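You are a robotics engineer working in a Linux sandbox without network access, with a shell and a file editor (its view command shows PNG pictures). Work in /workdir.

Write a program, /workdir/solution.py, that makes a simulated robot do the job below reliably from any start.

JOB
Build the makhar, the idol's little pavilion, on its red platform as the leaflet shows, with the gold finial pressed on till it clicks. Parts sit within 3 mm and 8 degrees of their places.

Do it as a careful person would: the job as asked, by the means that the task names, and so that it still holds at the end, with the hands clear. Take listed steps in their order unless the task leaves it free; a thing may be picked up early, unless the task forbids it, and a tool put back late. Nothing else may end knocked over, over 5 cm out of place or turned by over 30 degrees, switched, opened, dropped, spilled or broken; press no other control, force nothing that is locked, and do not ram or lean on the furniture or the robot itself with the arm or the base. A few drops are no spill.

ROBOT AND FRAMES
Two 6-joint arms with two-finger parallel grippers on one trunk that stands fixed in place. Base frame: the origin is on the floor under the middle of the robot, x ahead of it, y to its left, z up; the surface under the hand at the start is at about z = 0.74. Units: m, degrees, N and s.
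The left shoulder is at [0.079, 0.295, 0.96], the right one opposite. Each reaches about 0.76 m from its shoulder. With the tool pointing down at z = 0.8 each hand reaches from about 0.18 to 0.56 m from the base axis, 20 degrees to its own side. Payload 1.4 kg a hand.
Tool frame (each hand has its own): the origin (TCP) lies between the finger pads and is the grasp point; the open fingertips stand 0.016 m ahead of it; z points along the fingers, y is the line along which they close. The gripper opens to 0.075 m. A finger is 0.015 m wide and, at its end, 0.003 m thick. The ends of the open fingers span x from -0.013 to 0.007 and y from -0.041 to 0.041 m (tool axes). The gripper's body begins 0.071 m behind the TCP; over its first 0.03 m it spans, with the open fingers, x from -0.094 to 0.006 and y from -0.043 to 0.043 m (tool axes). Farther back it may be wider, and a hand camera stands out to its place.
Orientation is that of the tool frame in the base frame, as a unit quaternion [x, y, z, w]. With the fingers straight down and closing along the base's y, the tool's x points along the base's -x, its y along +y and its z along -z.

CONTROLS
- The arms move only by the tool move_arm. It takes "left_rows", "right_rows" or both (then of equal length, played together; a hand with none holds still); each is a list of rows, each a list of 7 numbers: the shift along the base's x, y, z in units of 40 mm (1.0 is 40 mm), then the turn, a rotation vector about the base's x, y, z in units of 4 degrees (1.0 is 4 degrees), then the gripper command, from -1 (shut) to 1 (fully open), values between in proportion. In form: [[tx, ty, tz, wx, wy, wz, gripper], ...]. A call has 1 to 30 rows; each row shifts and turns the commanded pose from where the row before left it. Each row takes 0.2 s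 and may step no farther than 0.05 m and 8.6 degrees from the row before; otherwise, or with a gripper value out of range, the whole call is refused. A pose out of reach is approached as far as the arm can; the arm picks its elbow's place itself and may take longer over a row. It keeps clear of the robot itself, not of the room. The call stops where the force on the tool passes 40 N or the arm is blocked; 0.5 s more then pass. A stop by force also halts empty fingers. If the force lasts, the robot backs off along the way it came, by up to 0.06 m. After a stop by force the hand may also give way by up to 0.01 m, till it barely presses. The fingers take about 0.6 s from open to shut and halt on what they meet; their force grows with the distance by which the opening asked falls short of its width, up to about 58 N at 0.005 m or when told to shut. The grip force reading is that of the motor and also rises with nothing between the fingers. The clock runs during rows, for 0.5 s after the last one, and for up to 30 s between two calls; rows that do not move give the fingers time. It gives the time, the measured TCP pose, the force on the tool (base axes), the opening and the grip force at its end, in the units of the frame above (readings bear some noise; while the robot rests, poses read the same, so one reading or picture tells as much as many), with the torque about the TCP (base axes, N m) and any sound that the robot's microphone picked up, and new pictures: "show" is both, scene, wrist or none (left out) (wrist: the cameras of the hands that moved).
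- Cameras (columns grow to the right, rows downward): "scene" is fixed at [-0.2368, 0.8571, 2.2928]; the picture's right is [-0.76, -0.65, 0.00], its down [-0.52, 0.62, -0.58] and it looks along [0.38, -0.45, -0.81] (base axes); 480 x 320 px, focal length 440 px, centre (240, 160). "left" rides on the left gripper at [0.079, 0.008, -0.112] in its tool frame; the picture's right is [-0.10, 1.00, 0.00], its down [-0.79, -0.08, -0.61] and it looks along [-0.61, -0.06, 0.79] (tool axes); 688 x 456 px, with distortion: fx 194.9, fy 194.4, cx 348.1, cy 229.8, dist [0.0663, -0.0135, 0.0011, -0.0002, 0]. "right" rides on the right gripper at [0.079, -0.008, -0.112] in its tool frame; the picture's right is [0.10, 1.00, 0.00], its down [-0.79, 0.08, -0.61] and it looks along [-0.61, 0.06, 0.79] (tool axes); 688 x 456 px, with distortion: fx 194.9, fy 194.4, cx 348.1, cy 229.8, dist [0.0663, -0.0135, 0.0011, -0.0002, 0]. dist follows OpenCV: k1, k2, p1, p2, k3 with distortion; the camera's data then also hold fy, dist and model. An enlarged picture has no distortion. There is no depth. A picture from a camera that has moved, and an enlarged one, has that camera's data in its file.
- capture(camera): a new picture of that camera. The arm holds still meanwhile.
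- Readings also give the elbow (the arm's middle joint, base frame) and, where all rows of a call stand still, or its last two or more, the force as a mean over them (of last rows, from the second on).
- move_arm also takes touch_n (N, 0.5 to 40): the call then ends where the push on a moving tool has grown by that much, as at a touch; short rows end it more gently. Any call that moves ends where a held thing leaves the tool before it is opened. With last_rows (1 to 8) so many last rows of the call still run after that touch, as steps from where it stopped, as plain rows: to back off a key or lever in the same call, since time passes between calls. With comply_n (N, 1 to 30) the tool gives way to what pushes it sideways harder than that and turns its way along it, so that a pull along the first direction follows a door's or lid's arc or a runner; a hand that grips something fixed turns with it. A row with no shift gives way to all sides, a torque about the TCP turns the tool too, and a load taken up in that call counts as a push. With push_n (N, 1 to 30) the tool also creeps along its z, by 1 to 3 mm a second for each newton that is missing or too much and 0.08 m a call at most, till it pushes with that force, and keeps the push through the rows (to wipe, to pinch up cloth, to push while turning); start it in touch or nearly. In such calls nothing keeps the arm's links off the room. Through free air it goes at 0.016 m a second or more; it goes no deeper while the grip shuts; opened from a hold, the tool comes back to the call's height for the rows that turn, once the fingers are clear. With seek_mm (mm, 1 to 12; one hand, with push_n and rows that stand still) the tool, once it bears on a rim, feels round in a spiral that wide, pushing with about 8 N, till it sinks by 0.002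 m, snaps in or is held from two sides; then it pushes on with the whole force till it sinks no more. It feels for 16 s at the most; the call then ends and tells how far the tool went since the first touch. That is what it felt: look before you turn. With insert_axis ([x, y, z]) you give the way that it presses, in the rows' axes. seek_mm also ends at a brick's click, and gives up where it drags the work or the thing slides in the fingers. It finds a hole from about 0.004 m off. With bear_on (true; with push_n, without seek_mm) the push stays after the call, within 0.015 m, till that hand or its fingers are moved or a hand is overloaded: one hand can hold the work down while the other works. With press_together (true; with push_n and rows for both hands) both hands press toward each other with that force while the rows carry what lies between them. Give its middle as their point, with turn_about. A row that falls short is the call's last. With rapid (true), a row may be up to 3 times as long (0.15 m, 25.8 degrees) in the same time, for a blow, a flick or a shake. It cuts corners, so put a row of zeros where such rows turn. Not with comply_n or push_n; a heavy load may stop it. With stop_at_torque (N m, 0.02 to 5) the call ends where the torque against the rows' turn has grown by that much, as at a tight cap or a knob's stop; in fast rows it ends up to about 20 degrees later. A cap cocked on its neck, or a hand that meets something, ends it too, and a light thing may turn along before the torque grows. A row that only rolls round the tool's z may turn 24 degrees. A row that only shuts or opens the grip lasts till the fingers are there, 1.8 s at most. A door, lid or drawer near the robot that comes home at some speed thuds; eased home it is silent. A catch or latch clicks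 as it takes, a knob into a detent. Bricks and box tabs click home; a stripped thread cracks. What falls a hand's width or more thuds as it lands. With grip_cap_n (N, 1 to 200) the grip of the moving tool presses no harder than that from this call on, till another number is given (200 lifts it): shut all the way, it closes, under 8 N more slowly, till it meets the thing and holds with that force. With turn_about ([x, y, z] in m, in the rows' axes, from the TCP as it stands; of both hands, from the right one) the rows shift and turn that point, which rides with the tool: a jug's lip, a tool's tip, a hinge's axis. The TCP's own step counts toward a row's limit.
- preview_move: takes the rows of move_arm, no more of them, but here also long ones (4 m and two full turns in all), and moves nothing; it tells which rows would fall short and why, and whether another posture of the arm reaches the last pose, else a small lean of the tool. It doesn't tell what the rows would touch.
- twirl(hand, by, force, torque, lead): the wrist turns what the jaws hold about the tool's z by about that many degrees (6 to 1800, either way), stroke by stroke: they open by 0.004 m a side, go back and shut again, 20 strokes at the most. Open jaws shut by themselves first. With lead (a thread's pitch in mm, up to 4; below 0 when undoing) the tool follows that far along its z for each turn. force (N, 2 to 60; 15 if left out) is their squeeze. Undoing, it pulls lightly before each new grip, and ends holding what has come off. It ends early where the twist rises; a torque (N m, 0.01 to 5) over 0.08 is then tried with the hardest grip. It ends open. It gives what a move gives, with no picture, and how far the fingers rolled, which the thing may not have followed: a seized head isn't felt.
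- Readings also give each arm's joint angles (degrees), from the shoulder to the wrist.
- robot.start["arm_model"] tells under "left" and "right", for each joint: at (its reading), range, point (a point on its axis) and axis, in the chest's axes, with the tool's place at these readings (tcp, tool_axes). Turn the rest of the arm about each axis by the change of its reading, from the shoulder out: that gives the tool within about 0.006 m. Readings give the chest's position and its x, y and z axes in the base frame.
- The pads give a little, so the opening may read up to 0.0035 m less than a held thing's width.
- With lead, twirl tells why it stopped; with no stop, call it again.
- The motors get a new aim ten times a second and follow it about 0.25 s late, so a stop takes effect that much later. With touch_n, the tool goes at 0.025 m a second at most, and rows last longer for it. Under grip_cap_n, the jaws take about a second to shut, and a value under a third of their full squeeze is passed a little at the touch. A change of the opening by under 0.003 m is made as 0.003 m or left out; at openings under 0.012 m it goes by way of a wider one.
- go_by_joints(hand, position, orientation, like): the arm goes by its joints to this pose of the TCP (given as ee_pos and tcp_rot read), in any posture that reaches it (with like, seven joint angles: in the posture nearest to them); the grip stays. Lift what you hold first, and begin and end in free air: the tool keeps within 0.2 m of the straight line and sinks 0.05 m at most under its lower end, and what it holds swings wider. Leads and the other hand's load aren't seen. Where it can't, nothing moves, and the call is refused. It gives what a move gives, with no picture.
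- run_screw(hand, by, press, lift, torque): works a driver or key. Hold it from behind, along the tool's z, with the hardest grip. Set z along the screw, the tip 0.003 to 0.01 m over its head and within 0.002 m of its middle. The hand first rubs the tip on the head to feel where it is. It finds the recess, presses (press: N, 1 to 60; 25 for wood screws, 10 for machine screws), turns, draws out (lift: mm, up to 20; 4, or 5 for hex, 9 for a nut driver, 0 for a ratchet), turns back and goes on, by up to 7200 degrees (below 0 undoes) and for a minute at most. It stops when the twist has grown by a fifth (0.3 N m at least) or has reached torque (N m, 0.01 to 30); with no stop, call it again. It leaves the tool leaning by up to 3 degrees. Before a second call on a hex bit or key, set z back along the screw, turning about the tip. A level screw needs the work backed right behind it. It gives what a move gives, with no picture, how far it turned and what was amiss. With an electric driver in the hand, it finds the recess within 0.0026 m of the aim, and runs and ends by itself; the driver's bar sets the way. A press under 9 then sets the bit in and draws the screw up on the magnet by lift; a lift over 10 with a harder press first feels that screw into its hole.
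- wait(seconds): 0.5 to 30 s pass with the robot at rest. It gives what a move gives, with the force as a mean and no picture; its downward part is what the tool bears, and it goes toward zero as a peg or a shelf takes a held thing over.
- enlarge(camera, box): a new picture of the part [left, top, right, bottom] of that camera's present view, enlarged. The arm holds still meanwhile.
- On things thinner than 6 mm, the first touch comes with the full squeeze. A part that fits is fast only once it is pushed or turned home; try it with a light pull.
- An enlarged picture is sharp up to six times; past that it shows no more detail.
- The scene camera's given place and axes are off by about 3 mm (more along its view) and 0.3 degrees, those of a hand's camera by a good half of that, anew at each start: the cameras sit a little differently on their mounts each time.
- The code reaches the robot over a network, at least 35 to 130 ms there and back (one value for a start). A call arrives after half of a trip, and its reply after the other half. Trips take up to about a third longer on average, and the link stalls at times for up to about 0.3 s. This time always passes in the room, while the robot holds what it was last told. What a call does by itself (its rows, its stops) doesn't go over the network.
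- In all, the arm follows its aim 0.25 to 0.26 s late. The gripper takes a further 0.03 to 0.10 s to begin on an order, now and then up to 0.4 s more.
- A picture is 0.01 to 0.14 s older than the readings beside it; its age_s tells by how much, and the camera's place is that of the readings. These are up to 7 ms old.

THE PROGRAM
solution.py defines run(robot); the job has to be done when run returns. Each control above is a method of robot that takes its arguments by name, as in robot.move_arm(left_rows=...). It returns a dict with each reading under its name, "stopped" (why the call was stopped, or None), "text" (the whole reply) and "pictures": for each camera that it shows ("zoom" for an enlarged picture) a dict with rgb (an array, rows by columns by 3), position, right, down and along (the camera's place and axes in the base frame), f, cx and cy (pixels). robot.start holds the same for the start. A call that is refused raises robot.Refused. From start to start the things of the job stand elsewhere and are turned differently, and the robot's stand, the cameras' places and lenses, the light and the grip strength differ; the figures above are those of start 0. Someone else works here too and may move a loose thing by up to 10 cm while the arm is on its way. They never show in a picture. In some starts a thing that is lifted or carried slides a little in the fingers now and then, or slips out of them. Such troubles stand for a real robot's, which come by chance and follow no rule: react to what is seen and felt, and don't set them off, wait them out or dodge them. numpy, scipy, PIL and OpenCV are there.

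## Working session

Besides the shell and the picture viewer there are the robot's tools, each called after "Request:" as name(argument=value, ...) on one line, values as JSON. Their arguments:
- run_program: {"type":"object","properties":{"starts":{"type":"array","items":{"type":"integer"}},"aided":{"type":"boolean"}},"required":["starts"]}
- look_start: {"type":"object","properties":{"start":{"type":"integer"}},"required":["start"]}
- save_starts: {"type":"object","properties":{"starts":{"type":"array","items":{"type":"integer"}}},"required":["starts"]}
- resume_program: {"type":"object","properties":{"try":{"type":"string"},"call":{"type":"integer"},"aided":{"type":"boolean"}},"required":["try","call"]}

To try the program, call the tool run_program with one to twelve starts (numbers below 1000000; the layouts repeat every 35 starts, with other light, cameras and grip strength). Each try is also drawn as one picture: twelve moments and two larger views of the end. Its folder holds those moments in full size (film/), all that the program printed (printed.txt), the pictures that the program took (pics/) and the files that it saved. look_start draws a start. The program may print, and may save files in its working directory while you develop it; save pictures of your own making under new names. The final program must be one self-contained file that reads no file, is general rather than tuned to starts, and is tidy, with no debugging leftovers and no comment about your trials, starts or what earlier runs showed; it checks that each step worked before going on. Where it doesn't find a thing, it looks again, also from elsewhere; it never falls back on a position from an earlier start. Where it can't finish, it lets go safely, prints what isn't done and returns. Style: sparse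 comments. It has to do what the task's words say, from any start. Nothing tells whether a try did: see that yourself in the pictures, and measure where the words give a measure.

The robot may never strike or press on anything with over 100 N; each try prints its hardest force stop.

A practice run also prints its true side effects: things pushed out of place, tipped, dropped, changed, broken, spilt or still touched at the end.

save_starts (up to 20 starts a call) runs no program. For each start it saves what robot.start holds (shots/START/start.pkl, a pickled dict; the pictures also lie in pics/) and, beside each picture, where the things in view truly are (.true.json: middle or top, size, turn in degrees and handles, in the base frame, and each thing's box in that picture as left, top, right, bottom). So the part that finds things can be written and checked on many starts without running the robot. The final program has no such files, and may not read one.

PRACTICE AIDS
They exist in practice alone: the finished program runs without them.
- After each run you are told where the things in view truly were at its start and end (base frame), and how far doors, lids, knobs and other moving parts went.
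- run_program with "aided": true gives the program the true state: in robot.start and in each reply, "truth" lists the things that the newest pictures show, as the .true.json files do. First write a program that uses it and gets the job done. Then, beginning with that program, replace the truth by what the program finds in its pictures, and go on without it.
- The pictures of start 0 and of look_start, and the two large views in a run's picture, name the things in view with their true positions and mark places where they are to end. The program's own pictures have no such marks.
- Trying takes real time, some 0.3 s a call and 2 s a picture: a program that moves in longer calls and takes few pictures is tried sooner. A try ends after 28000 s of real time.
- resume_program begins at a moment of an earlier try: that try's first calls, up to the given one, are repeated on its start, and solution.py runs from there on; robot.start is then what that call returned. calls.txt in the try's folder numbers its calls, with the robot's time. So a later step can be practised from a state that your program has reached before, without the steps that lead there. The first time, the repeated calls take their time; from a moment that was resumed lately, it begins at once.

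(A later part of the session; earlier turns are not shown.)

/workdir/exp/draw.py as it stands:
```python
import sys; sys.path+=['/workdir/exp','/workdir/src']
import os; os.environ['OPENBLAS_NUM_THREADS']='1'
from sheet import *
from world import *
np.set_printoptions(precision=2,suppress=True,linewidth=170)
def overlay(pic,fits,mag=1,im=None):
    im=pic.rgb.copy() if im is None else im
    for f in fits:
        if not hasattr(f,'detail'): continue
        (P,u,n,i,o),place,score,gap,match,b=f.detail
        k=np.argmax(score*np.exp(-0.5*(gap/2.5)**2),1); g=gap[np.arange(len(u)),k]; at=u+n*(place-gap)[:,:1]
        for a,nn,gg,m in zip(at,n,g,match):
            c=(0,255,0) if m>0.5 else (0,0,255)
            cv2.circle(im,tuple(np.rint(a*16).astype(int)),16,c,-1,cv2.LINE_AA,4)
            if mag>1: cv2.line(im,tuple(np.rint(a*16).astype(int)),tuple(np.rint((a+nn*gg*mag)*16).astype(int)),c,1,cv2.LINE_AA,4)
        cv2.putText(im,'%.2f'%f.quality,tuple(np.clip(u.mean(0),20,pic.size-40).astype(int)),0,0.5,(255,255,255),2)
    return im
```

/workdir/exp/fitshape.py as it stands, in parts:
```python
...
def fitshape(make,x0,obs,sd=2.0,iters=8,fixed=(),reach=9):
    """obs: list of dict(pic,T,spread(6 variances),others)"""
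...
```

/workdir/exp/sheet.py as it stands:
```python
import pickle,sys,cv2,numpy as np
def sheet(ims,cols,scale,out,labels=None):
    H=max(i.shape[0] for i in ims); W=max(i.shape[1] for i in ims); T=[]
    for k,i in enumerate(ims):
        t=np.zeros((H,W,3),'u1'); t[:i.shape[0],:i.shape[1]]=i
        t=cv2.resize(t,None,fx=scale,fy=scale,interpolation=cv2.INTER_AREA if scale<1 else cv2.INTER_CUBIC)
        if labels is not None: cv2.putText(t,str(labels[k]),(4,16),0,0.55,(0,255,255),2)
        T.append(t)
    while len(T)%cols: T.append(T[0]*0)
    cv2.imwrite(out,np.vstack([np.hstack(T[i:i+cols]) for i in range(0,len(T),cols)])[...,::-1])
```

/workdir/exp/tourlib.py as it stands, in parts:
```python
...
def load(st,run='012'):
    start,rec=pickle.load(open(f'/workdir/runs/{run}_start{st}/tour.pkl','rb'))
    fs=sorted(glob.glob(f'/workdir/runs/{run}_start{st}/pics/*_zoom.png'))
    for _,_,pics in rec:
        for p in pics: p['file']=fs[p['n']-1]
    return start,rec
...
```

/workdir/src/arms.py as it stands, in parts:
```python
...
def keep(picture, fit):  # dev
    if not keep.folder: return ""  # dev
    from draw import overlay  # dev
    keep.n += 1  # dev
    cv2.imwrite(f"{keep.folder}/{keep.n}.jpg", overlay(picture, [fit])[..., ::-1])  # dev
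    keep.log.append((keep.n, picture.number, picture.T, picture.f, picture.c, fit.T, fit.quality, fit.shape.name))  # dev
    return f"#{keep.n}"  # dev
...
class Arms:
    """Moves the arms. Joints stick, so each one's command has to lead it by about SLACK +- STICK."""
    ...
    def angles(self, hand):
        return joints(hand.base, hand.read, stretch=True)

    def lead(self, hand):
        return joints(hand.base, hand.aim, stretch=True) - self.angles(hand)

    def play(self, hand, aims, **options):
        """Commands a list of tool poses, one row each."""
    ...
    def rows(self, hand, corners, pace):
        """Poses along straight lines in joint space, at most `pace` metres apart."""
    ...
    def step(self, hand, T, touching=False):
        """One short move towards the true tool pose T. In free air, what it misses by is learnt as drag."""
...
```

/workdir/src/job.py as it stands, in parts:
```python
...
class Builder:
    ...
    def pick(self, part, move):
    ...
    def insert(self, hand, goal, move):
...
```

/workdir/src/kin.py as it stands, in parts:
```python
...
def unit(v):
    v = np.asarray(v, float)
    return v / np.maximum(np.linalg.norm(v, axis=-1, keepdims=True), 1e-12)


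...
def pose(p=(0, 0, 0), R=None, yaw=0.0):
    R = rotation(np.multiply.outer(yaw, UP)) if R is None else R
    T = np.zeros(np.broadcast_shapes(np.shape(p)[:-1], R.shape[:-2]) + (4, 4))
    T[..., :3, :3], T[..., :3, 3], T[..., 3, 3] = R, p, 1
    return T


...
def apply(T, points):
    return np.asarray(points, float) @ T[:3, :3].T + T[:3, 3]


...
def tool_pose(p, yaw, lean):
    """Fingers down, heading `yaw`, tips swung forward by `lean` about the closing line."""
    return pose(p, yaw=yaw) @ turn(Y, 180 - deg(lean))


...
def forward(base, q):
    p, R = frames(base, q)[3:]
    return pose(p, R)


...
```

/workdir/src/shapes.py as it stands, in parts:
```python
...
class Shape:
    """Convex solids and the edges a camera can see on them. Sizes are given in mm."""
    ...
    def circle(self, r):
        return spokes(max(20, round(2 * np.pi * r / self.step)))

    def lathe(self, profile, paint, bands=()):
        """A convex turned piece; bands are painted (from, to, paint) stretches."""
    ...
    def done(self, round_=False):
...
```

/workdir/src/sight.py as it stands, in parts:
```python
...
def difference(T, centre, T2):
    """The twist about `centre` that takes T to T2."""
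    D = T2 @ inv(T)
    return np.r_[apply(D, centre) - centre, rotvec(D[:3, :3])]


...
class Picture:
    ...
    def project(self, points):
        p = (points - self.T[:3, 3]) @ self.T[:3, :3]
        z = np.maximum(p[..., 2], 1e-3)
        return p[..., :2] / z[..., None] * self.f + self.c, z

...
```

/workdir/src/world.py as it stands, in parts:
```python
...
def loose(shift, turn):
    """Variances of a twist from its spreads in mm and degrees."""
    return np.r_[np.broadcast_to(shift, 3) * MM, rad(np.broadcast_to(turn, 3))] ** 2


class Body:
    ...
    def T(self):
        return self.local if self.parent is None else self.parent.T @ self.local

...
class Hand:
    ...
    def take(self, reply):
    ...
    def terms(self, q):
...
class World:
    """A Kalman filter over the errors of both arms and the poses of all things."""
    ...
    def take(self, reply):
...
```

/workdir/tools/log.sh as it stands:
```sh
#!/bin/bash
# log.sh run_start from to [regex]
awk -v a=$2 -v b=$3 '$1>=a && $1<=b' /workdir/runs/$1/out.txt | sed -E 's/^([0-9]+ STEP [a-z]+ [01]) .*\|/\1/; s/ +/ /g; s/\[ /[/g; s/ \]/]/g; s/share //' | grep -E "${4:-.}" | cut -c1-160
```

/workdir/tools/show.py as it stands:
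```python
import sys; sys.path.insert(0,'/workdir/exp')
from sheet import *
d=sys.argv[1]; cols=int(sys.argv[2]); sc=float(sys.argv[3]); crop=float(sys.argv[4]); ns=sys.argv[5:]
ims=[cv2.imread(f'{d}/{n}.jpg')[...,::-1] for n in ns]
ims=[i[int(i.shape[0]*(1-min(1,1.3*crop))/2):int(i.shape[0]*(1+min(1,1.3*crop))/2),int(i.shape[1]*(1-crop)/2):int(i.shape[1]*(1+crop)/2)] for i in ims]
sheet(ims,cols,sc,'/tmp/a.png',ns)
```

View /tmp/a.png

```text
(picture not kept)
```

```bash
cd /workdir && cat exp/fitshape.py | head -70; ls runs/016_start0/pics | sed -n 7,10p
```

```text
from draw import *
from scipy.spatial import cKDTree
def load(st):
    S=pickle.load(open(f'/workdir/runs/007_start{st}/shots.pkl','rb'))
    if st==13: S+=pickle.load(open(f'/workdir/runs/008_start{st}/shots.pkl','rb'))
    V=pickle.load(open(f'/tmp/views{st}.pkl','rb'))
    for v in V:
        v['pic']=Picture(S[v['i']]['pic']); v['pic'].T=v['T']
        T,w=v['hands'][v['cam']]
        v['screens']=[(PALM,T)]+[(FINGERS[k],T@pose([0,k*w/2,0])) for k in(-1,1)]
    return {v['i']:v for v in V}
def dense(pic,shape,T):
    e=shape.edges(apply(inv(T),pic.T[:3,3])); P=apply(T,e[:,:3]); u,z=pic.project(P)
    S=pic.slopes(u,z)@T[:3,:3]; n=unit((S@e[:,3:6,None])[:,::-1,0]*[1,-1]); n*=np.sign((n*(S@e[:,6:9,None])[:,:,0]).sum(1,keepdims=True))
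    return P,u,n
def fitshape(make,x0,obs,sd=2.0,iters=8,fixed=(),reach=9):
    """obs: list of dict(pic,T,spread(6 variances),others)"""
    x0=np.array(x0,float); x=x0.copy(); sd=np.broadcast_to(sd,x.shape).astype(float).copy(); sd[list(fixed)]=1e-3
    for o in obs: o['d']=np.zeros(6)
    for it in range(iters):
        sh=make(x); alt=[make(x+0.05*np.eye(len(x))[k]) for k in range(len(x))]
        A=np.diag(1/sd**2); b=(x0-x)/sd**2; qs=[]
        for o in obs:
            pic=o['pic']; prior=np.diag(1/o['spread'])
            if it==0: f=pic.fit(sh,o['T'],np.diag(o['spread']),o['others'])
            else: f=pic.refine(sh,o['T'],prior,o['d'],o['others'],[(0,9)])
            o['fit']=f
            if not f.count: continue
            qs.append(f.quality); c=apply(o['T'],sh.centre); o['d']=difference(o['T'],c,f.T)
            out=pic.outline(sh,f.T,o['others'],3,600); P,u,n=out[:3]
            if len(u)<12: continue
            place,score=pic.crossings(out,0,reach); sig=np.geomspace(reach/2,1.2,iters)[it]
            w=score*np.exp(-.5*(place/sig)**2); w/=w.sum(1,keepdims=True)+0.1; g=(w*place).sum(1)/(w.sum(1)+1e-9); w=w.sum(1)/sig**2*0.3
            J=[]
            for s in alt:
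                P2,u2,n2=dense(pic,s,f.T); k=cKDTree(np.hstack([P2*1000,n2*3])).query(np.hstack([P*1000,n*3]))[1]
                j=((u2[k]-u)*n).sum(1)/0.05; J.append(np.where(abs(j)<1.6*pic.f*0.001/pic.project(P)[1],j,0))
            al=(n[:,None]@pic.slopes(*pic.project(P)))[:,0]; K=np.hstack([al,np.cross(P-c,al)]); J=np.array(J).T
            M=np.linalg.inv((K.T*w)@K+prior); B=(J.T*w)@K
            A+=(J.T*w)@J-B@M@B.T; b+=J.T@(w*g)-B@M@(K.T@(w*g)-prior@o['d'])
        x=x+np.linalg.solve(A,b)
    print('q',np.round(np.percentile(qs,[10,50,90]),2),'\n x',x,'\n sd',np.sqrt(np.diag(np.linalg.inv(A))))
    return x
def show(obs,cols=3,scale=0.9,out='/tmp/a.png'):
    sheet([overlay(o['pic'],[o['fit']],4) for o in obs],cols,scale,out)
002_zoom.json
002_zoom.png
003_zoom.json
003_zoom.png
```

```bash
cd /workdir && export OPENBLAS_NUM_THREADS=1 && cat > exp/kept.py <<'E'
import sys; sys.path[:0]=['/workdir/src','/workdir/exp']
from draw import *
import glob,pickle,re
from functools import lru_cache
@lru_cache(None)
def files(run): return sorted(glob.glob(f'/workdir/runs/{run}/pics/*_zoom.png'),key=lambda f:int(os.path.basename(f).split('_')[0]))
def picture(run,number,T,f,c,first=0):
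    return Picture({'rgb':cv2.imread(files(run)[number[0]-first])[...,::-1],'f':f,'cx':c[0]+.5,'cy':c[1]+.5},T,number[1])
class Entry:
    def __init__(s,run,e): s.run=run; s.n,s.number,s.cam,s.f,s.c,s.T,s.q,s.name=e; s.eye=apply(inv(s.T),s.cam[:3,3])
    def pic(s): return picture(s.run,s.number,s.cam,s.f,s.c)
def entries(runs,name): return [Entry(r,e) for r in runs for e in pickle.load(open(f'/workdir/runs/{r}/keep.pkl','rb')) if e[-1]==name]
def rect(e,xr,zr,k=10,side=None):
    side=unit(np.cross(UP,e.eye)) if side is None else side; p=e.pic()
    x,z=np.meshgrid(np.arange(xr[0]*k,xr[1]*k)/k,np.arange(zr[1]*k,zr[0]*k,-1)/k)
    u=p.project(apply(e.T,(x[...,None]*side+z[...,None]*UP)*MM))[0]
    im=cv2.remap(p.rgb,u.astype('f4'),None,cv2.INTER_CUBIC)
    for zz in range(zr[0],zr[1]):
        for xx in range(xr[0],xr[1]):
            if zz%5==0 and xx%5==0: cv2.circle(im,((xx-xr[0])*k,(zr[1]-zz)*k),1,(0,255,255),-1)
        if zz%10==0: cv2.putText(im,str(zz),(0,(zr[1]-zz)*k+4),0,.4,(0,255,255),1)
    return im
E
python3 - <<'E'
import sys; sys.path.insert(0,'/workdir/exp')
from kept import *
R=['016_start0','016_start3','016_start31']
print([ (len(files(r)),pickle.load(open(f'/workdir/runs/{r}/keep.pkl','rb'))[-1][1][0]) for r in R])
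E=entries(R,'pillar'); print(len(E))
def best(z,n):
    def sc(e):
        d=e.eye-[0,0,z]; u=(apply(e.T,[0,0,z])-e.cam[:3,3])@e.cam[:3,:3]; u=u[:2]/u[2]*e.f+e.c
        return e.f/norm(d)*np.exp(-(d[2]/norm(d)/.5)**2)*(e.q>.6)*(e.T[2,3]>.785 or z>.1)*(u>20).all()*(u<[660,430]).all()
    return sorted(E,key=lambda e:-sc(e))[:3*n:3]
sheet([rect(e,(-17,17),(-17,33),9) for e in best(0,4)]+[rect(e,(-17,17),(118,168),9) for e in best(.15,2)]+[rect(e,(-17,17),(152,202),9) for e in best(.18,2)],4,1,'/tmp/a.png')
E
```

```text
[(415, 414), (326, 325), (324, 323)]
301
```

View /tmp/a.png

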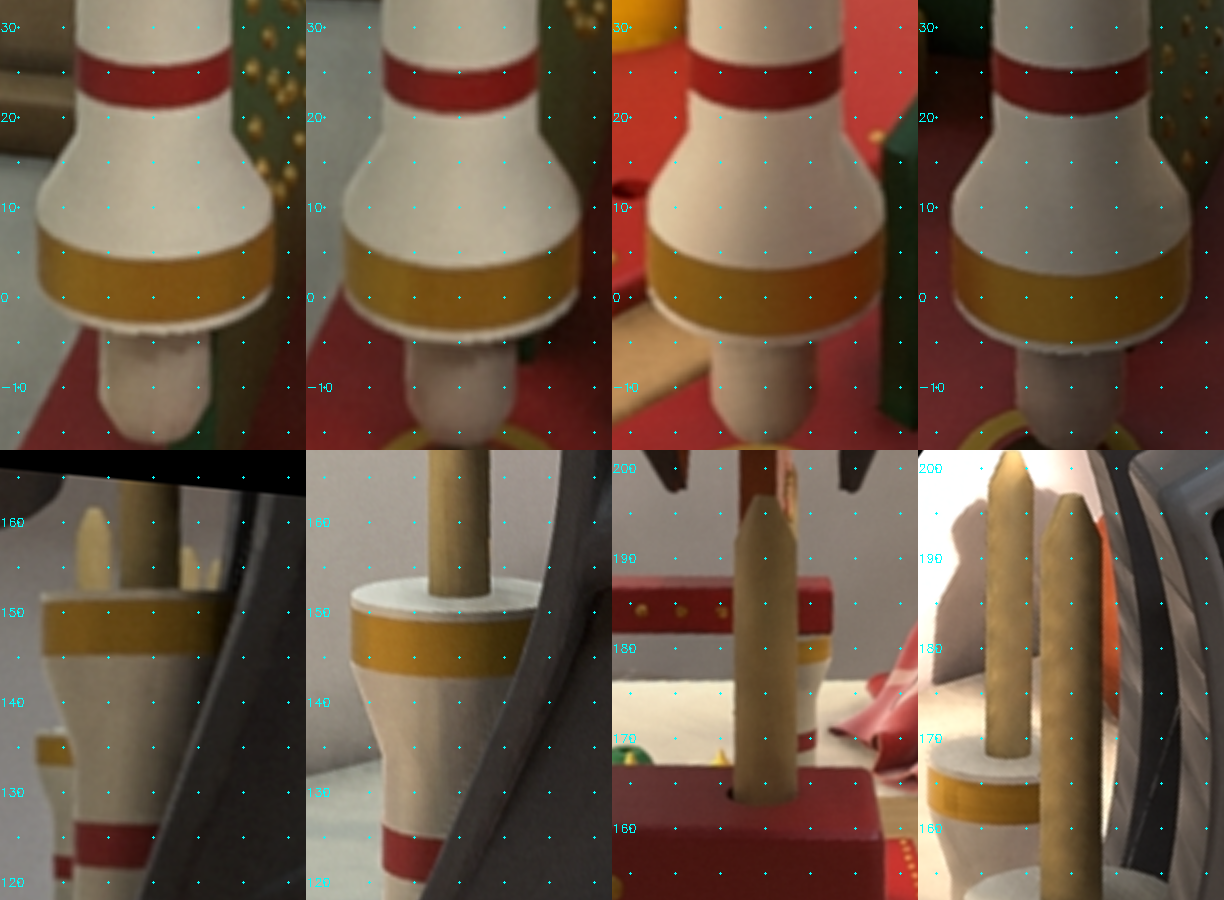

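```bash
cd /workdir && export OPENBLAS_NUM_THREADS=1 && cp solution.py exp/sol_dev.py && cat > solution.py <<'E'
import sys,os,pickle
os.environ['OPENBLAS_NUM_THREADS']='1'
sys.path[:0]=['/workdir/src','/workdir/exp']
from job import *
def run(robot):
    W=World(); A=Arms(robot,W); h=W.hands['left']; log=[]; K=np.array([80,80,80,10,10,10.])
    def rec(tag):
        r=A.reply; log.append((tag,A.angles(h),A.lead(h),np.r_[r['left_ft_force'],r['left_torque']],h.read,r['text']))
    for lean,yaw in ((40,-40),(10,-70)):
        h.jaw=0; T=tool_pose([.33,.07,.80],rad(yaw),rad(lean)); A.go(h,T)
        for z in np.arange(.79,.72,-.005):
            T[2,3]=z; A.step(h,T,True)
            if h.T[2,3]>z+.006: break
        q=A.angles(h); J=h.terms(q)[:,6:12]; tip=h.read[:3,2]*.016
        for F in [(0,0,-f) for f in (2,4,7,10,14,18,22,26,18)]+[(4,0,-18),(0,4,-18),(-4,0,-18),(0,-4,-18),(0,0,-18),(0,0,-9),(0,0,-2)]:
            try: A.play(h,(lambda r:r+r[-1:]*3)(A.rows(h,[A.angles(h)+A.lead(h),q+A.SLACK+J.T@np.r_[F,np.cross(tip,F)]/K],.015)))
            except Trouble as t: print(t)
            rec(F)
        A.reply=robot.move_arm(left_rows=[[0,0,0,0,0,0,-1]]*20,push_n=15,insert_axis=[0,0,-1]); W.take(A.reply); rec('push')
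        A.reply=robot.move_arm(left_rows=[[0,0,1,0,0,0,-1]]*3); W.take(A.reply); rec('up')
        A.reply=robot.go_by_joints(hand='left',position=[.33,.1,.9],orientation=list(A.reply['left_tcp_rot'])); W.take(A.reply); h.aim=pose([.33,.1,.9],h.read[:3,:3])
    pickle.dump(log,open('log.pkl','wb'))
E
cat > exp/fit4.py <<'E'
from kept import *
from fitshape import fitshape
R=['016_start0','016_start3','016_start31']
def obs(name,n,pick=lambda e:True):
    E=[e for e in entries(R,name) if e.q>.55 and norm(e.eye)<.4 and pick(e)]; E=E[::max(1,len(E)//n)]
    return [dict(pic=e.pic(),T=e.T,spread=loose(1.5,1.5),others=[]) for e in E]
def pil(x):
    s=Shape("pillar",CREAM)
    s.lathe([(x[0],x[1]),(x[2],x[3]),(x[2],0)],CREAM)
    s.lathe([(x[4],0),(x[4],x[5]),(x[6],x[7])],CREAM,[(x[8],x[9],YELLOW)])
    s.lathe([(x[6],x[7]),(x[6],x[10])],CREAM,[(x[11],x[12],RED),(x[13],x[14],RED),(x[15],x[16],RED)])
    s.lathe([(x[6],x[10]),(x[17],x[18]),(x[17],150)],CREAM,[(x[19],x[20],YELLOW)])
    return s.lathe([(x[21],150),(x[21],x[22]),(x[23],x[24])],WOOD).done(True)
if __name__=='__main__':
    O=obs('pillar',36,lambda e:e.T[2,3]>.78)+obs('pillar',16,lambda e:e.T[2,3]<.78)
    for o in O: o['T']=o['T']@pose([0,0,.002])
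    fitshape(pil,[3.7,-16,6,-12.1,13,8.1,8.5,16.4,1,7,134.1,22,27,72,77,120,125,12,144.1,143,149,3.5,190.1,1.3,195.2],O,sd=1)
E
cd exp && python3 fit4.py
```

```text
q [0.54 0.59 0.8 ] 
 x [  4.42 -17.15   6.07 -14.03  13.16   7.34   8.55  16.81   0.04   6.95 130.58  21.3   26.07  71.76  76.54 120.01 124.85  11.89 142.71 143.05 149.     3.46 190.08   1.24
 194.89] 
 sd [0.18 0.18 0.05 0.24 0.04 0.2  0.01 0.13 0.12 0.05 0.14 0.06 0.06 0.08 0.08 0.09 0.09 0.04 0.31 0.08 0.09 0.02 0.27 0.14 0.12]
```

Request:
run_program(starts=[3])

```text
start 3: the program ran to its end; ended at 87 s after 60 calls; force stops 1, the hardest at 41 N; side effects: none; picture: runs/017_start3/film.png
truly, at the start (base frame, m): red platform middle [0.507, 0.05, 0.759], turned -94.0 degrees; yellow seat middle [0.32, 0.241, 0.761], turned 140.0 degrees; green back panel middle [0.483, -0.335, 0.812], turned 0.0 degrees; green railing middle [0.438, -0.125, 0.779], turned -90.0 degrees; green railing middle [0.438, -0.225, 0.779], turned -90.0 degrees; cream pillar middle [0.61, -0.345, 0.859], turned -90.0 degrees; cream pillar middle [0.61, -0.265, 0.859], turned -90.0 degrees; cream pillar middle [0.61, -0.185, 0.859], turned -90.0 degrees; cream pillar middle [0.61, -0.105, 0.859], turned -90.0 degrees; red beam middle [0.334, -0.175, 0.766], turned -90.0 degrees; orange arch middle [0.493, -0.18, 0.783], turned -90.0 degrees; red beam middle [0.388, -0.175, 0.766], turned -90.0 degrees; orange arch middle [0.549, -0.18, 0.783], turned -90.0 degrees; red roof middle [0.543, 0.315, 0.794], turned -90.0 degrees; yellow corner dome middle [0.423, 0.523, 0.756], turned -150.0 degrees; yellow corner dome middle [0.37, 0.449, 0.768], turned 33.0 degrees
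truly, at the end (base frame, m): red platform middle [0.507, 0.05, 0.759], turned -94.0 degrees; yellow seat middle [0.32, 0.241, 0.761], turned 140.0 degrees; green back panel middle [0.483, -0.335, 0.812], turned 0.0 degrees; green railing middle [0.438, -0.125, 0.779], turned -90.0 degrees; green railing middle [0.438, -0.225, 0.779], turned -90.0 degrees; cream pillar middle [0.61, -0.345, 0.859], turned -90.0 degrees; cream pillar middle [0.61, -0.265, 0.859], turned -90.0 degrees; cream pillar middle [0.61, -0.185, 0.859], turned -90.0 degrees; cream pillar middle [0.61, -0.105, 0.859], turned -90.0 degrees; red beam middle [0.334, -0.175, 0.766], turned -90.0 degrees; orange arch middle [0.493, -0.18, 0.783], turned -90.0 degrees; red beam middle [0.388, -0.175, 0.766], turned -90.0 degrees; orange arch middle [0.549, -0.18, 0.783], turned -90.0 degrees; red roof middle [0.543, 0.315, 0.794], turned -90.0 degrees; yellow corner dome middle [0.423, 0.523, 0.756], turned -150.0 degrees; yellow corner dome middle [0.37, 0.449, 0.768], turned 33.0 degrees
stopped in row 5 (left hand): the force on the tool passed its limit at 41 N (the readings are from after the stop); the commanded pose is now the measured one
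```

```bash
cd /workdir && export OPENBLAS_NUM_THREADS=1 && python3 - <<'E'
import sys; sys.path.insert(0,'/workdir/exp')
from kept import *
np.set_printoptions(precision=1,suppress=True,linewidth=200)
L=pickle.load(open('runs/017_start3/log.pkl','rb')); h=World().hands['left']; rows=[]
for i,(tag,q,lead,ft,T,text) in enumerate(L):
    if i%18==0: T0=T
    tau=-h.terms(q)[:,6:12].T@ft
    if tag!='up' and (i<18 or i%2==1 or tag=='push'): print(re.sub(' +',' ',f"{tag} ft {ft} lead {deg(lead)} tau {tau} moved {difference(T0,apply(T0,[0,0,.016]),T)*np.repeat([1000,57.3],3)}"))
    if not isinstance(tag,str) and abs(lead).max()>0: rows.append((lead,tau))
R=np.array(rows)
for part in (R[:15],R[16:]):
  print([tuple(np.polyfit(part[:,0,j],part[:,1,j],1).round(1).tolist()) for j in range(6)])
print(L[16][-1].split('chest axes')[0][:200])
E
```

```text
(0, 0, -2) ft [-0.9 1.5 1.3 -0.1 -0.1 -0. ] lead [ 0.1 0.4 0.1 1.7 0.1 -0. ] tau [-0.2 0.2 -0.4 -0.1 -0.1 -0. ] moved [-0. 0. -0. 0. 0. 0.]
(0, 0, -4) ft [-1.2 1.7 4.8 -0.1 -0.1 -0.1] lead [0.2 0.9 0.5 3. 0. 0.2] tau [-0.1 1.3 0.3 0.3 0. -0.1] moved [-0.4 0. -0.2 0. 0.2 0.1]
(0, 0, -7) ft [-1.8 1.7 7.7 -0.1 -0.2 0. ] lead [-0. 1.6 1. 5.2 0.1 0. ] tau [-0.1 2.2 0.7 0.6 -0.1 -0. ] moved [-0. 1.3 -0.6 0.2 0.2 0.1]
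(0, 0, -10) ft [-0.8 1.5 9.7 -0.1 -0.1 -0. ] lead [ 0.1 2.4 1.4 7.3 0. -0. ] tau [-0.2 3. 1.5 1. -0.1 -0.1] moved [-0.7 1.5 -0.9 0.3 0.3 0.1]
(0, 0, -14) ft [-0.9 -0.2 13.7 -0.1 -0.1 -0. ] lead [-0.1 3.3 2. 9.9 0. -0.1] tau [0.3 4.6 2.8 1.7 0.1 0. ] moved [-1.5 3.7 -2.1 0.7 0.6 0.2]
(0, 0, -18) ft [-1.3 0.5 14.3 -0.1 -0.2 0. ] lead [ 0. 4.4 2.7 12.7 -0.1 -0.1] tau [ 0.2 4.7 2.6 1.6 0. -0. ] moved [-2. 3.5 -2.1 0.8 0.6 0.1]
(0, 0, -22) ft [-0.4 1.2 14.7 -0.1 -0.2 -0. ] lead [ 0. 5.4 3.4 15.7 -0.1 -0.1] tau [-0.2 4.8 2.8 1.7 -0.1 -0. ] moved [-2. 3.5 -2.1 0.8 0.6 0.1]
(0, 0, -26) ft [-0.3 0.4 14.6 -0.1 -0.2 -0. ] lead [ 0. 6.4 4. 18.8 -0.1 -0.1] tau [-0. 4.9 3. 1.8 -0. -0. ] moved [-2. 3.5 -2.1 0.8 0.6 0.1]
(0, 0, -18) ft [-9. 7.4 24.8 -0.1 -0.1 -0. ] lead [ 0.1 4.2 2.7 13.8 -0. 0.1] tau [ 0.1 5.9 0.1 0.6 0.1 -0. ] moved [-0.2 0.7 -1. 0.1 0.1 0.2]
(4, 0, -18) ft [-16.3 12.6 32.5 -0.2 -0. 0. ] lead [ 0.6 3.5 1.7 10.3 2.5 0.7] tau [ 0.3 6.6 -2.2 -0.2 0.2 0.1] moved [ 1.4 1.9 -1.5 0.2 -0.1 0.5]
(0, 4, -18) ft [-6.2 1.9 18.2 -0.2 -0.1 0. ] lead [ 0.7 4.7 3.3 17.1 2.9 0.5] tau [0.9 5. 1.4 1.2 0.4 0.2] moved [ 0.2 3.5 -1.5 0.6 -0. 0.2]
(-4, 0, -18) ft [-1.6 3.6 16.4 -0. -0.2 0. ] lead [-0.5 4.7 3.4 17.6 -2.5 -0.7] tau [-0.6 4.9 2. 1.4 -0.4 -0.2] moved [-2.8 1.2 -1.9 0.2 0.4 -0.2]
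(0, -4, -18) ft [-14.4 14.7 31.3 -0.1 -0.2 0. ] lead [-0.7 3.6 1.6 11.2 -2.7 -0.4] tau [-0.6 6.3 -2.3 -0.2 -0.3 -0.1] moved [-1.2 -1.1 -1. -0.6 0.2 0. ]
(0, 0, -18) ft [-10.2 8.2 24.8 -0.1 -0.1 0. ] lead [-0. 4.1 2.5 14.3 0.1 0.3] tau [ 0.1 5.7 -0.4 0.5 0.1 0. ] moved [-0.2 0.8 -1.2 -0.2 0.1 0.3]
(0, 0, -9) ft [ 0. 0. 0. -0. 0. 0.] lead [0. 0. 0. 0. 0. 0.] tau [0. 0. 0. 0. 0. 0.] moved [-0.1 -1.4 0.6 -1. -0. 0.3]
(0, 0, -2) ft [-3. 3. 3. -0.2 -0.1 0. ] lead [-0.1 0.2 -0.1 2.4 0.6 0.3] tau [-0.1 0.3 -1.1 -0.3 -0. 0. ] moved [-0.1 -0.6 -0. -0.7 0.1 0.1]
push ft [-7.9 6.8 19.1 -0. 0. 0.1] lead [-0.1 0.1 -0.1 2.4 0.6 0.3] tau [-0. 4.2 -0.6 0.2 0. 0.1] moved [ 0.2 -0.4 -0.4 -0.7 0.1 0.1]
(0, 0, -4) ft [ 2. -3.2 1.4 0.1 0. 0.1] lead [-0.2 0.8 0.5 0. 0.1 -0.3] tau [0.3 1.1 1.7 0.8 0.1 0. ] moved [-0.2 0.1 -0.1 -0.1 -0.1 0. ]
(0, 0, -10) ft [-1.1 0.7 9.9 -0. -0.1 0. ] lead [-0.1 2.3 1.1 0.2 -0.1 -0.2] tau [ 0.1 3.1 1.4 -0.2 -0.1 0. ] moved [-0.7 0.1 -0.4 -0.1 -0.1 0. ]
(0, 0, -18) ft [-0.2 -1.4 15.5 0. -0. -0. ] lead [-0. 4.2 2.1 0.2 -0.2 -0.3] tau [0.4 5.4 3.1 0.2 0.1 0. ] moved [-1.4 0.2 -0.5 0. -0. -0.2]
(0, 0, -26) ft [-1.2 0.4 24. -0.1 -0.1 -0. ] lead [-0.1 6.1 3.2 0.3 -0.4 -0.3] tau [ 0.2 7.9 4. -0.2 -0.1 0. ] moved [-1.6 0.9 -0.9 0.1 0.1 -0.1]
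(4, 0, -18) ft [-5.2 0. 18.5 -0.1 -0.1 0. ] lead [ 0.5 3.7 1.2 -3.9 2.3 0.8] tau [ 1.2 5.5 1.8 -0.9 0.5 0.2] moved [ 0.7 0.8 -0.8 -0. -0.4 0.2]
(-4, 0, -18) ft [ 3.5 0.8 16.3 -0.1 -0.2 0. ] lead [-0.5 4.8 2.8 4.4 -2.9 -1.3] tau [-1. 6. 4. 0.6 -0.6 -0.2] moved [-4.4 0.9 -0.6 0.2 0.4 -0.4]
(0, 0, -18) ft [-1. -0.4 15.3 0. -0.1 0. ] lead [-0.3 4.2 2.1 0.3 0. -0.4] tau [ 0.3 5.1 2.6 -0.1 -0. 0.1] moved [-0.9 0.7 -0.7 -0.2 0.1 -0. ]
(0, 0, -2) ft [-0.5 0.2 1.7 -0.1 -0.1 0. ] lead [-0.1 0.4 0. 0.2 0.3 -0.3] tau [ 0.1 0.5 0.2 -0. 0. 0. ] moved [-0.7 -0.5 0. -0.3 -0.1 -0. ]
push ft [-4.3 4.3 18. -0.1 -0.1 -0.1] lead [-0.2 0.2 0.2 0.2 0.3 -0.3] tau [-0.1 5. 0.9 -1.3 -0.1 0. ] moved [-0.5 -0.4 -0.7 -0.3 0. -0. ]
[(51.8, -0.0), (54.0, 0.9), (47.8, -1.0), (5.1, -0.2), (7.4, -0.0), (12.9, -0.0)]
[(79.0, 0.4), (75.2, 0.0), (69.5, 0.3), (10.0, -0.0), (9.4, 0.0), (9.6, 0.1)]
time_s: 42.3
left_ee_pos: [0.3288, 0.0668, 0.7463]
left_tcp_rot: [0.318, 0.882, -0.127, 0.324]
left_ft_force: [-7.9, 6.8, 19.1]
left_mean force: [-7.74, 6.41, 18.66]
left_torque: [-0.01, 0.02, 0.05]
l
```

```bash
cd /workdir && export OPENBLAS_NUM_THREADS=1 && python3 - <<'E'
import sys; sys.path.insert(0,'/workdir/exp')
from kept import *
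np.set_printoptions(precision=1,suppress=True,linewidth=200)
L=pickle.load(open('runs/017_start3/log.pkl','rb')); h=World().hands['left']
for i in (3,4,5,6,7,8,9,10,16,25):
    tag,q,lead,ft,T,text=L[i]; tau=-h.terms(q)[:,6:12].T@ft
    print(tag,difference(T,T[:3,3],forward(h.base,q+lead))*np.repeat([1000,57.3],3),difference(T,T[:3,3],forward(h.base,q+tau/[80,80,80,10,10,10]))*np.repeat([1000,57.3],3),[l for l in text.split('\n') if not re.match('(left_|right_|time_s|chest|left joints)',l)])
print(deg(q), deg(L[4][1]))
E
```

```text
(0, 0, -10) [-37.1  32.5 -30.    7.2   8.4   0.1] [-30.8  23.3 -25.6   5.3   7.1  -0.2] []
(0, 0, -14) [-53.2  44.8 -38.9   9.9  11.6  -0. ] [-49.8  47.2 -38.5  10.3  11.    0.5] []
(0, 0, -18) [-69.8  59.8 -47.1  12.8  15.1   0.1] [-49.4  44.2 -38.    9.7  11.    0.3] ["left hand out of reach, approached as far as the arm can: row 2 (row 2: the arm would meet the robot's body; short by 0.011 m and 2.0 degrees)"]
(0, 0, -22) [-87.2  74.8 -53.6  15.9  18.6   0.1] [-54.5  43.2 -39.2   9.5  12.   -0.3] ["left hand out of reach, approached as far as the arm can: row 1 (row 1: the arm would meet the robot's body; short by 0.013 m and 2.0 degrees)"]
(0, 0, -26) [-104.7   89.9  -58.3   18.9   22.2    0.1] [-56.5  47.6 -40.5  10.3  12.4   0.1] ["left hand out of reach, approached as far as the arm can: row 1 (row 1: the arm would meet the robot's body; short by 0.011 m and 2.0 degrees)"]
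(0, 0, -18) [-71.5  62.4 -48.   13.5  15.6  -0. ] [-22.5  22.  -30.5   5.4   5.7   0.4] []
(4, 0, -18) [-45.   52.9 -39.7  11.9  10.2   1.3] [  2.6   5.6 -19.7   2.4   0.5   0.4] []
(0, 4, -18) [-81.3  85.1 -52.   18.4  17.4   1.6] [-29.6  40.2 -33.9   9.3   6.9   1.2] []
push [-6.1  6.6 -5.5  2.1  1.5  0. ] [ -8.4   7.8 -17.6   2.5   2.4  -0.2] ['stops so far: 1, the hardest at 41 N']
(0, 0, -26) [-38.   31.1 -40.8   6.    7.4   0.2] [-29.7  26.1 -38.9   4.7   5.9   0.1] ['stops so far: 1, the hardest at 41 N']
[-41.6  35.5 112.2  23.6  -5.5  28.7] [-40.6  27.6 145.  -32.2   0.2  -0.7]
```

```bash
cd /workdir
tools/log.sh 016_start3 484 509 'INSERT|OBS|HOVER|ENTRY|BLOCK|pillar|SEAT|TRAV'; echo; tools/log.sh 016_start3 398 425 'INSERT|OBS|HOVER|ENTRY|BLOCK|pillar|SEAT|TRAV'; echo;  tools/log.sh 016_start3 228 256 'INSERT|OBS|HOVER|ENTRY|BLOCK|railing|SEAT|TRAV'
```

```text
485 TRAVEL right 4 [0.44 -0.03 0.9] [-2.93 -1.9 -1.02 -0.56 0.54 0.11]
487 LOOK right pillar 0.63 n 183 q 0.59 s 0 [-0.1 -0.02 0.01 0.05 -0.05 0.] #249
489 LOOK left pillar 0.84 n 291 q 0.74 s 5 [2.63 2.05 -0.39 -0.96 1.58 -0.03] 0.8 #251
494 LOOK right pillar 0.65 n 186 q 0.61 s 1 [0.29 0.1 0.15 -0.08 0.32 0.] #253
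496 LOOK left pillar 0.82 n 293 q 0.76 s 3 [0.6 0.77 -0.03 -0.32 -0.17 0.] #255
500 HOVER [1.21 -0.85 4.29 0.1 -0.03 -0.02] sd [0.37 0.38 0.33]
501 ENTRY [-0.45 -0.16 -6.5 0.09 -0.02 -0.01]
502 SEATED [0.52 -0.05 -1.91 -0.01 -0.01 0.01]
507 LOOK right pillar 0.91 n 269 q 0.77 s 19 [-3.1 -6.53 1.11 0.17 -0.19 -0.] #257
509 LOOK left pillar 0.93 n 300 q 0.79 s 6 [-5.97 13.67 2.13 -0.22 -0.29 -0.] 3 #259
509 PLACED pillar [9.36 0.41] [-5.43 -7.28 0.98 0.33 0.24 0.] 0
509 TROUBLE the pillar doesn't sit right
509 PLAN pillar [0.1]
509 PICK pillar left rest [0.45 -0.02 0.86] lean 60 grasp [-4.96 0. 95.4] [0.87 -0. -0.5]

399 TRAVEL left 2 [0.26 0.44 1.03] [-2.54 -2.54 -2.03 -0.18 0.13 0.03]
400 TRAVEL right 4 [0.46 0.13 0.9] [-0.09 -3.09 -1.89 -0.38 0.67 0.28]
401 LOOK right pillar 0.58 n 201 q 0.64 s 1 [-0.74 -0.67 0.11 0.26 -0.51 0.] #213
403 LOOK left pillar 0.66 n 294 q 0.75 s 4 [1.86 0.54 -0.84 -1.38 1.7 0.] 0.8 #215
406 LOOK right pillar 0.61 n 202 q 0.63 s 2 [0.58 0.51 0.21 -0.42 0.33 -0.] #216
408 LOOK left pillar 0.77 n 296 q 0.73 s 4 [0.5 -0.13 0.99 -0.02 -0.11 0.] #218
409 HOVER [0.98 -0.13 5.15 0.01 0.06 0.01] sd [0.41 0.4 0.4]
411 ENTRY [0.88 0.38 -2.72 0.31 -0.26 -0.]
411 BLOCKED 11.3 of 14.0
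413 LOOK right pillar 0.61 n 205 q 0.60 s 1 [0.02 0.14 -0.04 0.15 -0.34 -0.] #219
415 LOOK left pillar 0.77 n 300 q 0.74 s 5 [-0.15 -0.25 -0.66 -0.34 0.42 0.] #221
418 HOVER [0.61 1.16 3.73 0.11 -0.02 0.01] sd [0.46 0.45 0.45]
420 ENTRY [-0.05 0.79 -3.66 0.05 -0.06 0.12]
420 BLOCKED 10.3 of 14.0
422 LOOK right pillar 0.61 n 207 q 0.59 s 0 [-0.15 -0.21 0.02 0.2 -0.12 -0.] #222
424 LOOK left pillar 0.77 n 300 q 0.72 s 7 [-0.86 1.03 -0.66 -0.38 0.12 0.] #224

228 LOOK right railing 0.66 n 36 q 0.96 s 0 [-0.11 0.53 0.44 0.25 0.08 0.35] #140
228 INSERT railing right [0.08 0. 0.02] lean 22 [33.57 52.38 69.54 40.15 -13.62 35.88]
228 OBSERVER 1.2 [0.49 0.14 0.88]
229 TRAVEL left 2 [0.49 0.14 0.88] [-2.07 -0.29 -3.94 -0.11 0.2 -0.22]
231 TRAVEL right 3 [0.5 -0.03 0.83] [1.88 4.66 5.83 0.94 -0.59 -0.08]
233 LOOK right railing 0.64 n 37 q 0.89 s 8 [-1.48 -0.06 -1.03 -0.1 -0.41 0.3] #143
235 LOOK left railing 0.86 n 102 q 0.83 s 22 [2.38 -0.07 -3.42 -0.16 -2.58 -0.23] 0.4 #145
242 LOOK right railing 0.64 n 36 q 0.94 s 1 [-0.17 -0.17 -0.44 -0.2 -0.45 -0.21] #147
244 LOOK left railing 0.88 n 102 q 0.74 s 10 [0.15 -0.02 -1.21 -1.62 -0.06 0.28] #149
248 HOVER [-0.6 -0.81 2.35 -0.2 0. 0.08] sd [0.41 0.42 0.42]
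250 ENTRY [0.78 -0.12 -2.68 0.07 -0.41 0.01]
250 BLOCKED 9.3 of 12.0
253 LOOK right railing 0.66 n 36 q 0.98 s 0 [0.22 0. -0.11 0.03 -0.47 0.03] #151
255 LOOK left railing 0.88 n 101 q 0.84 s 6 [-0.46 -0.15 -0.06 -1.93 0.12 -0.07] #153
```

```bash
cd /workdir && tools/log.sh 016_start3 502 509 'LOOK|STEP'; python3 tools/show.py runs/016_start3/k 3 0.66 1 256 257 259 145 149 147
```

```text
502 STEP right 1 [0.51 -0.03 -0.91 -0.01 -0.01 0.01]
504 STEP right 0 [1.44 1.42 1.63 0.27 -0.58 -0.18]
505 STEP right 0 [1.35 0.78 1.88 0.05 -0.42 -0.03]
506 LOOK right platform 0.38 n 162 q 0.80 s 11 [2.21 6.18 -1.57 -0.59 -0.25 -0.18] 3 #256
507 LOOK right pillar 0.91 n 269 q 0.77 s 19 [-3.1 -6.53 1.11 0.17 -0.19 -0.] #257
508 LOOK left platform 0.43 n 173 q 0.76 s 7 [6.76 -13.34 -4.71 -1.07 0.47 -0.17] 12 #258
509 LOOK left pillar 0.93 n 300 q 0.79 s 6 [-5.97 13.67 2.13 -0.22 -0.29 -0.] 3 #259
```

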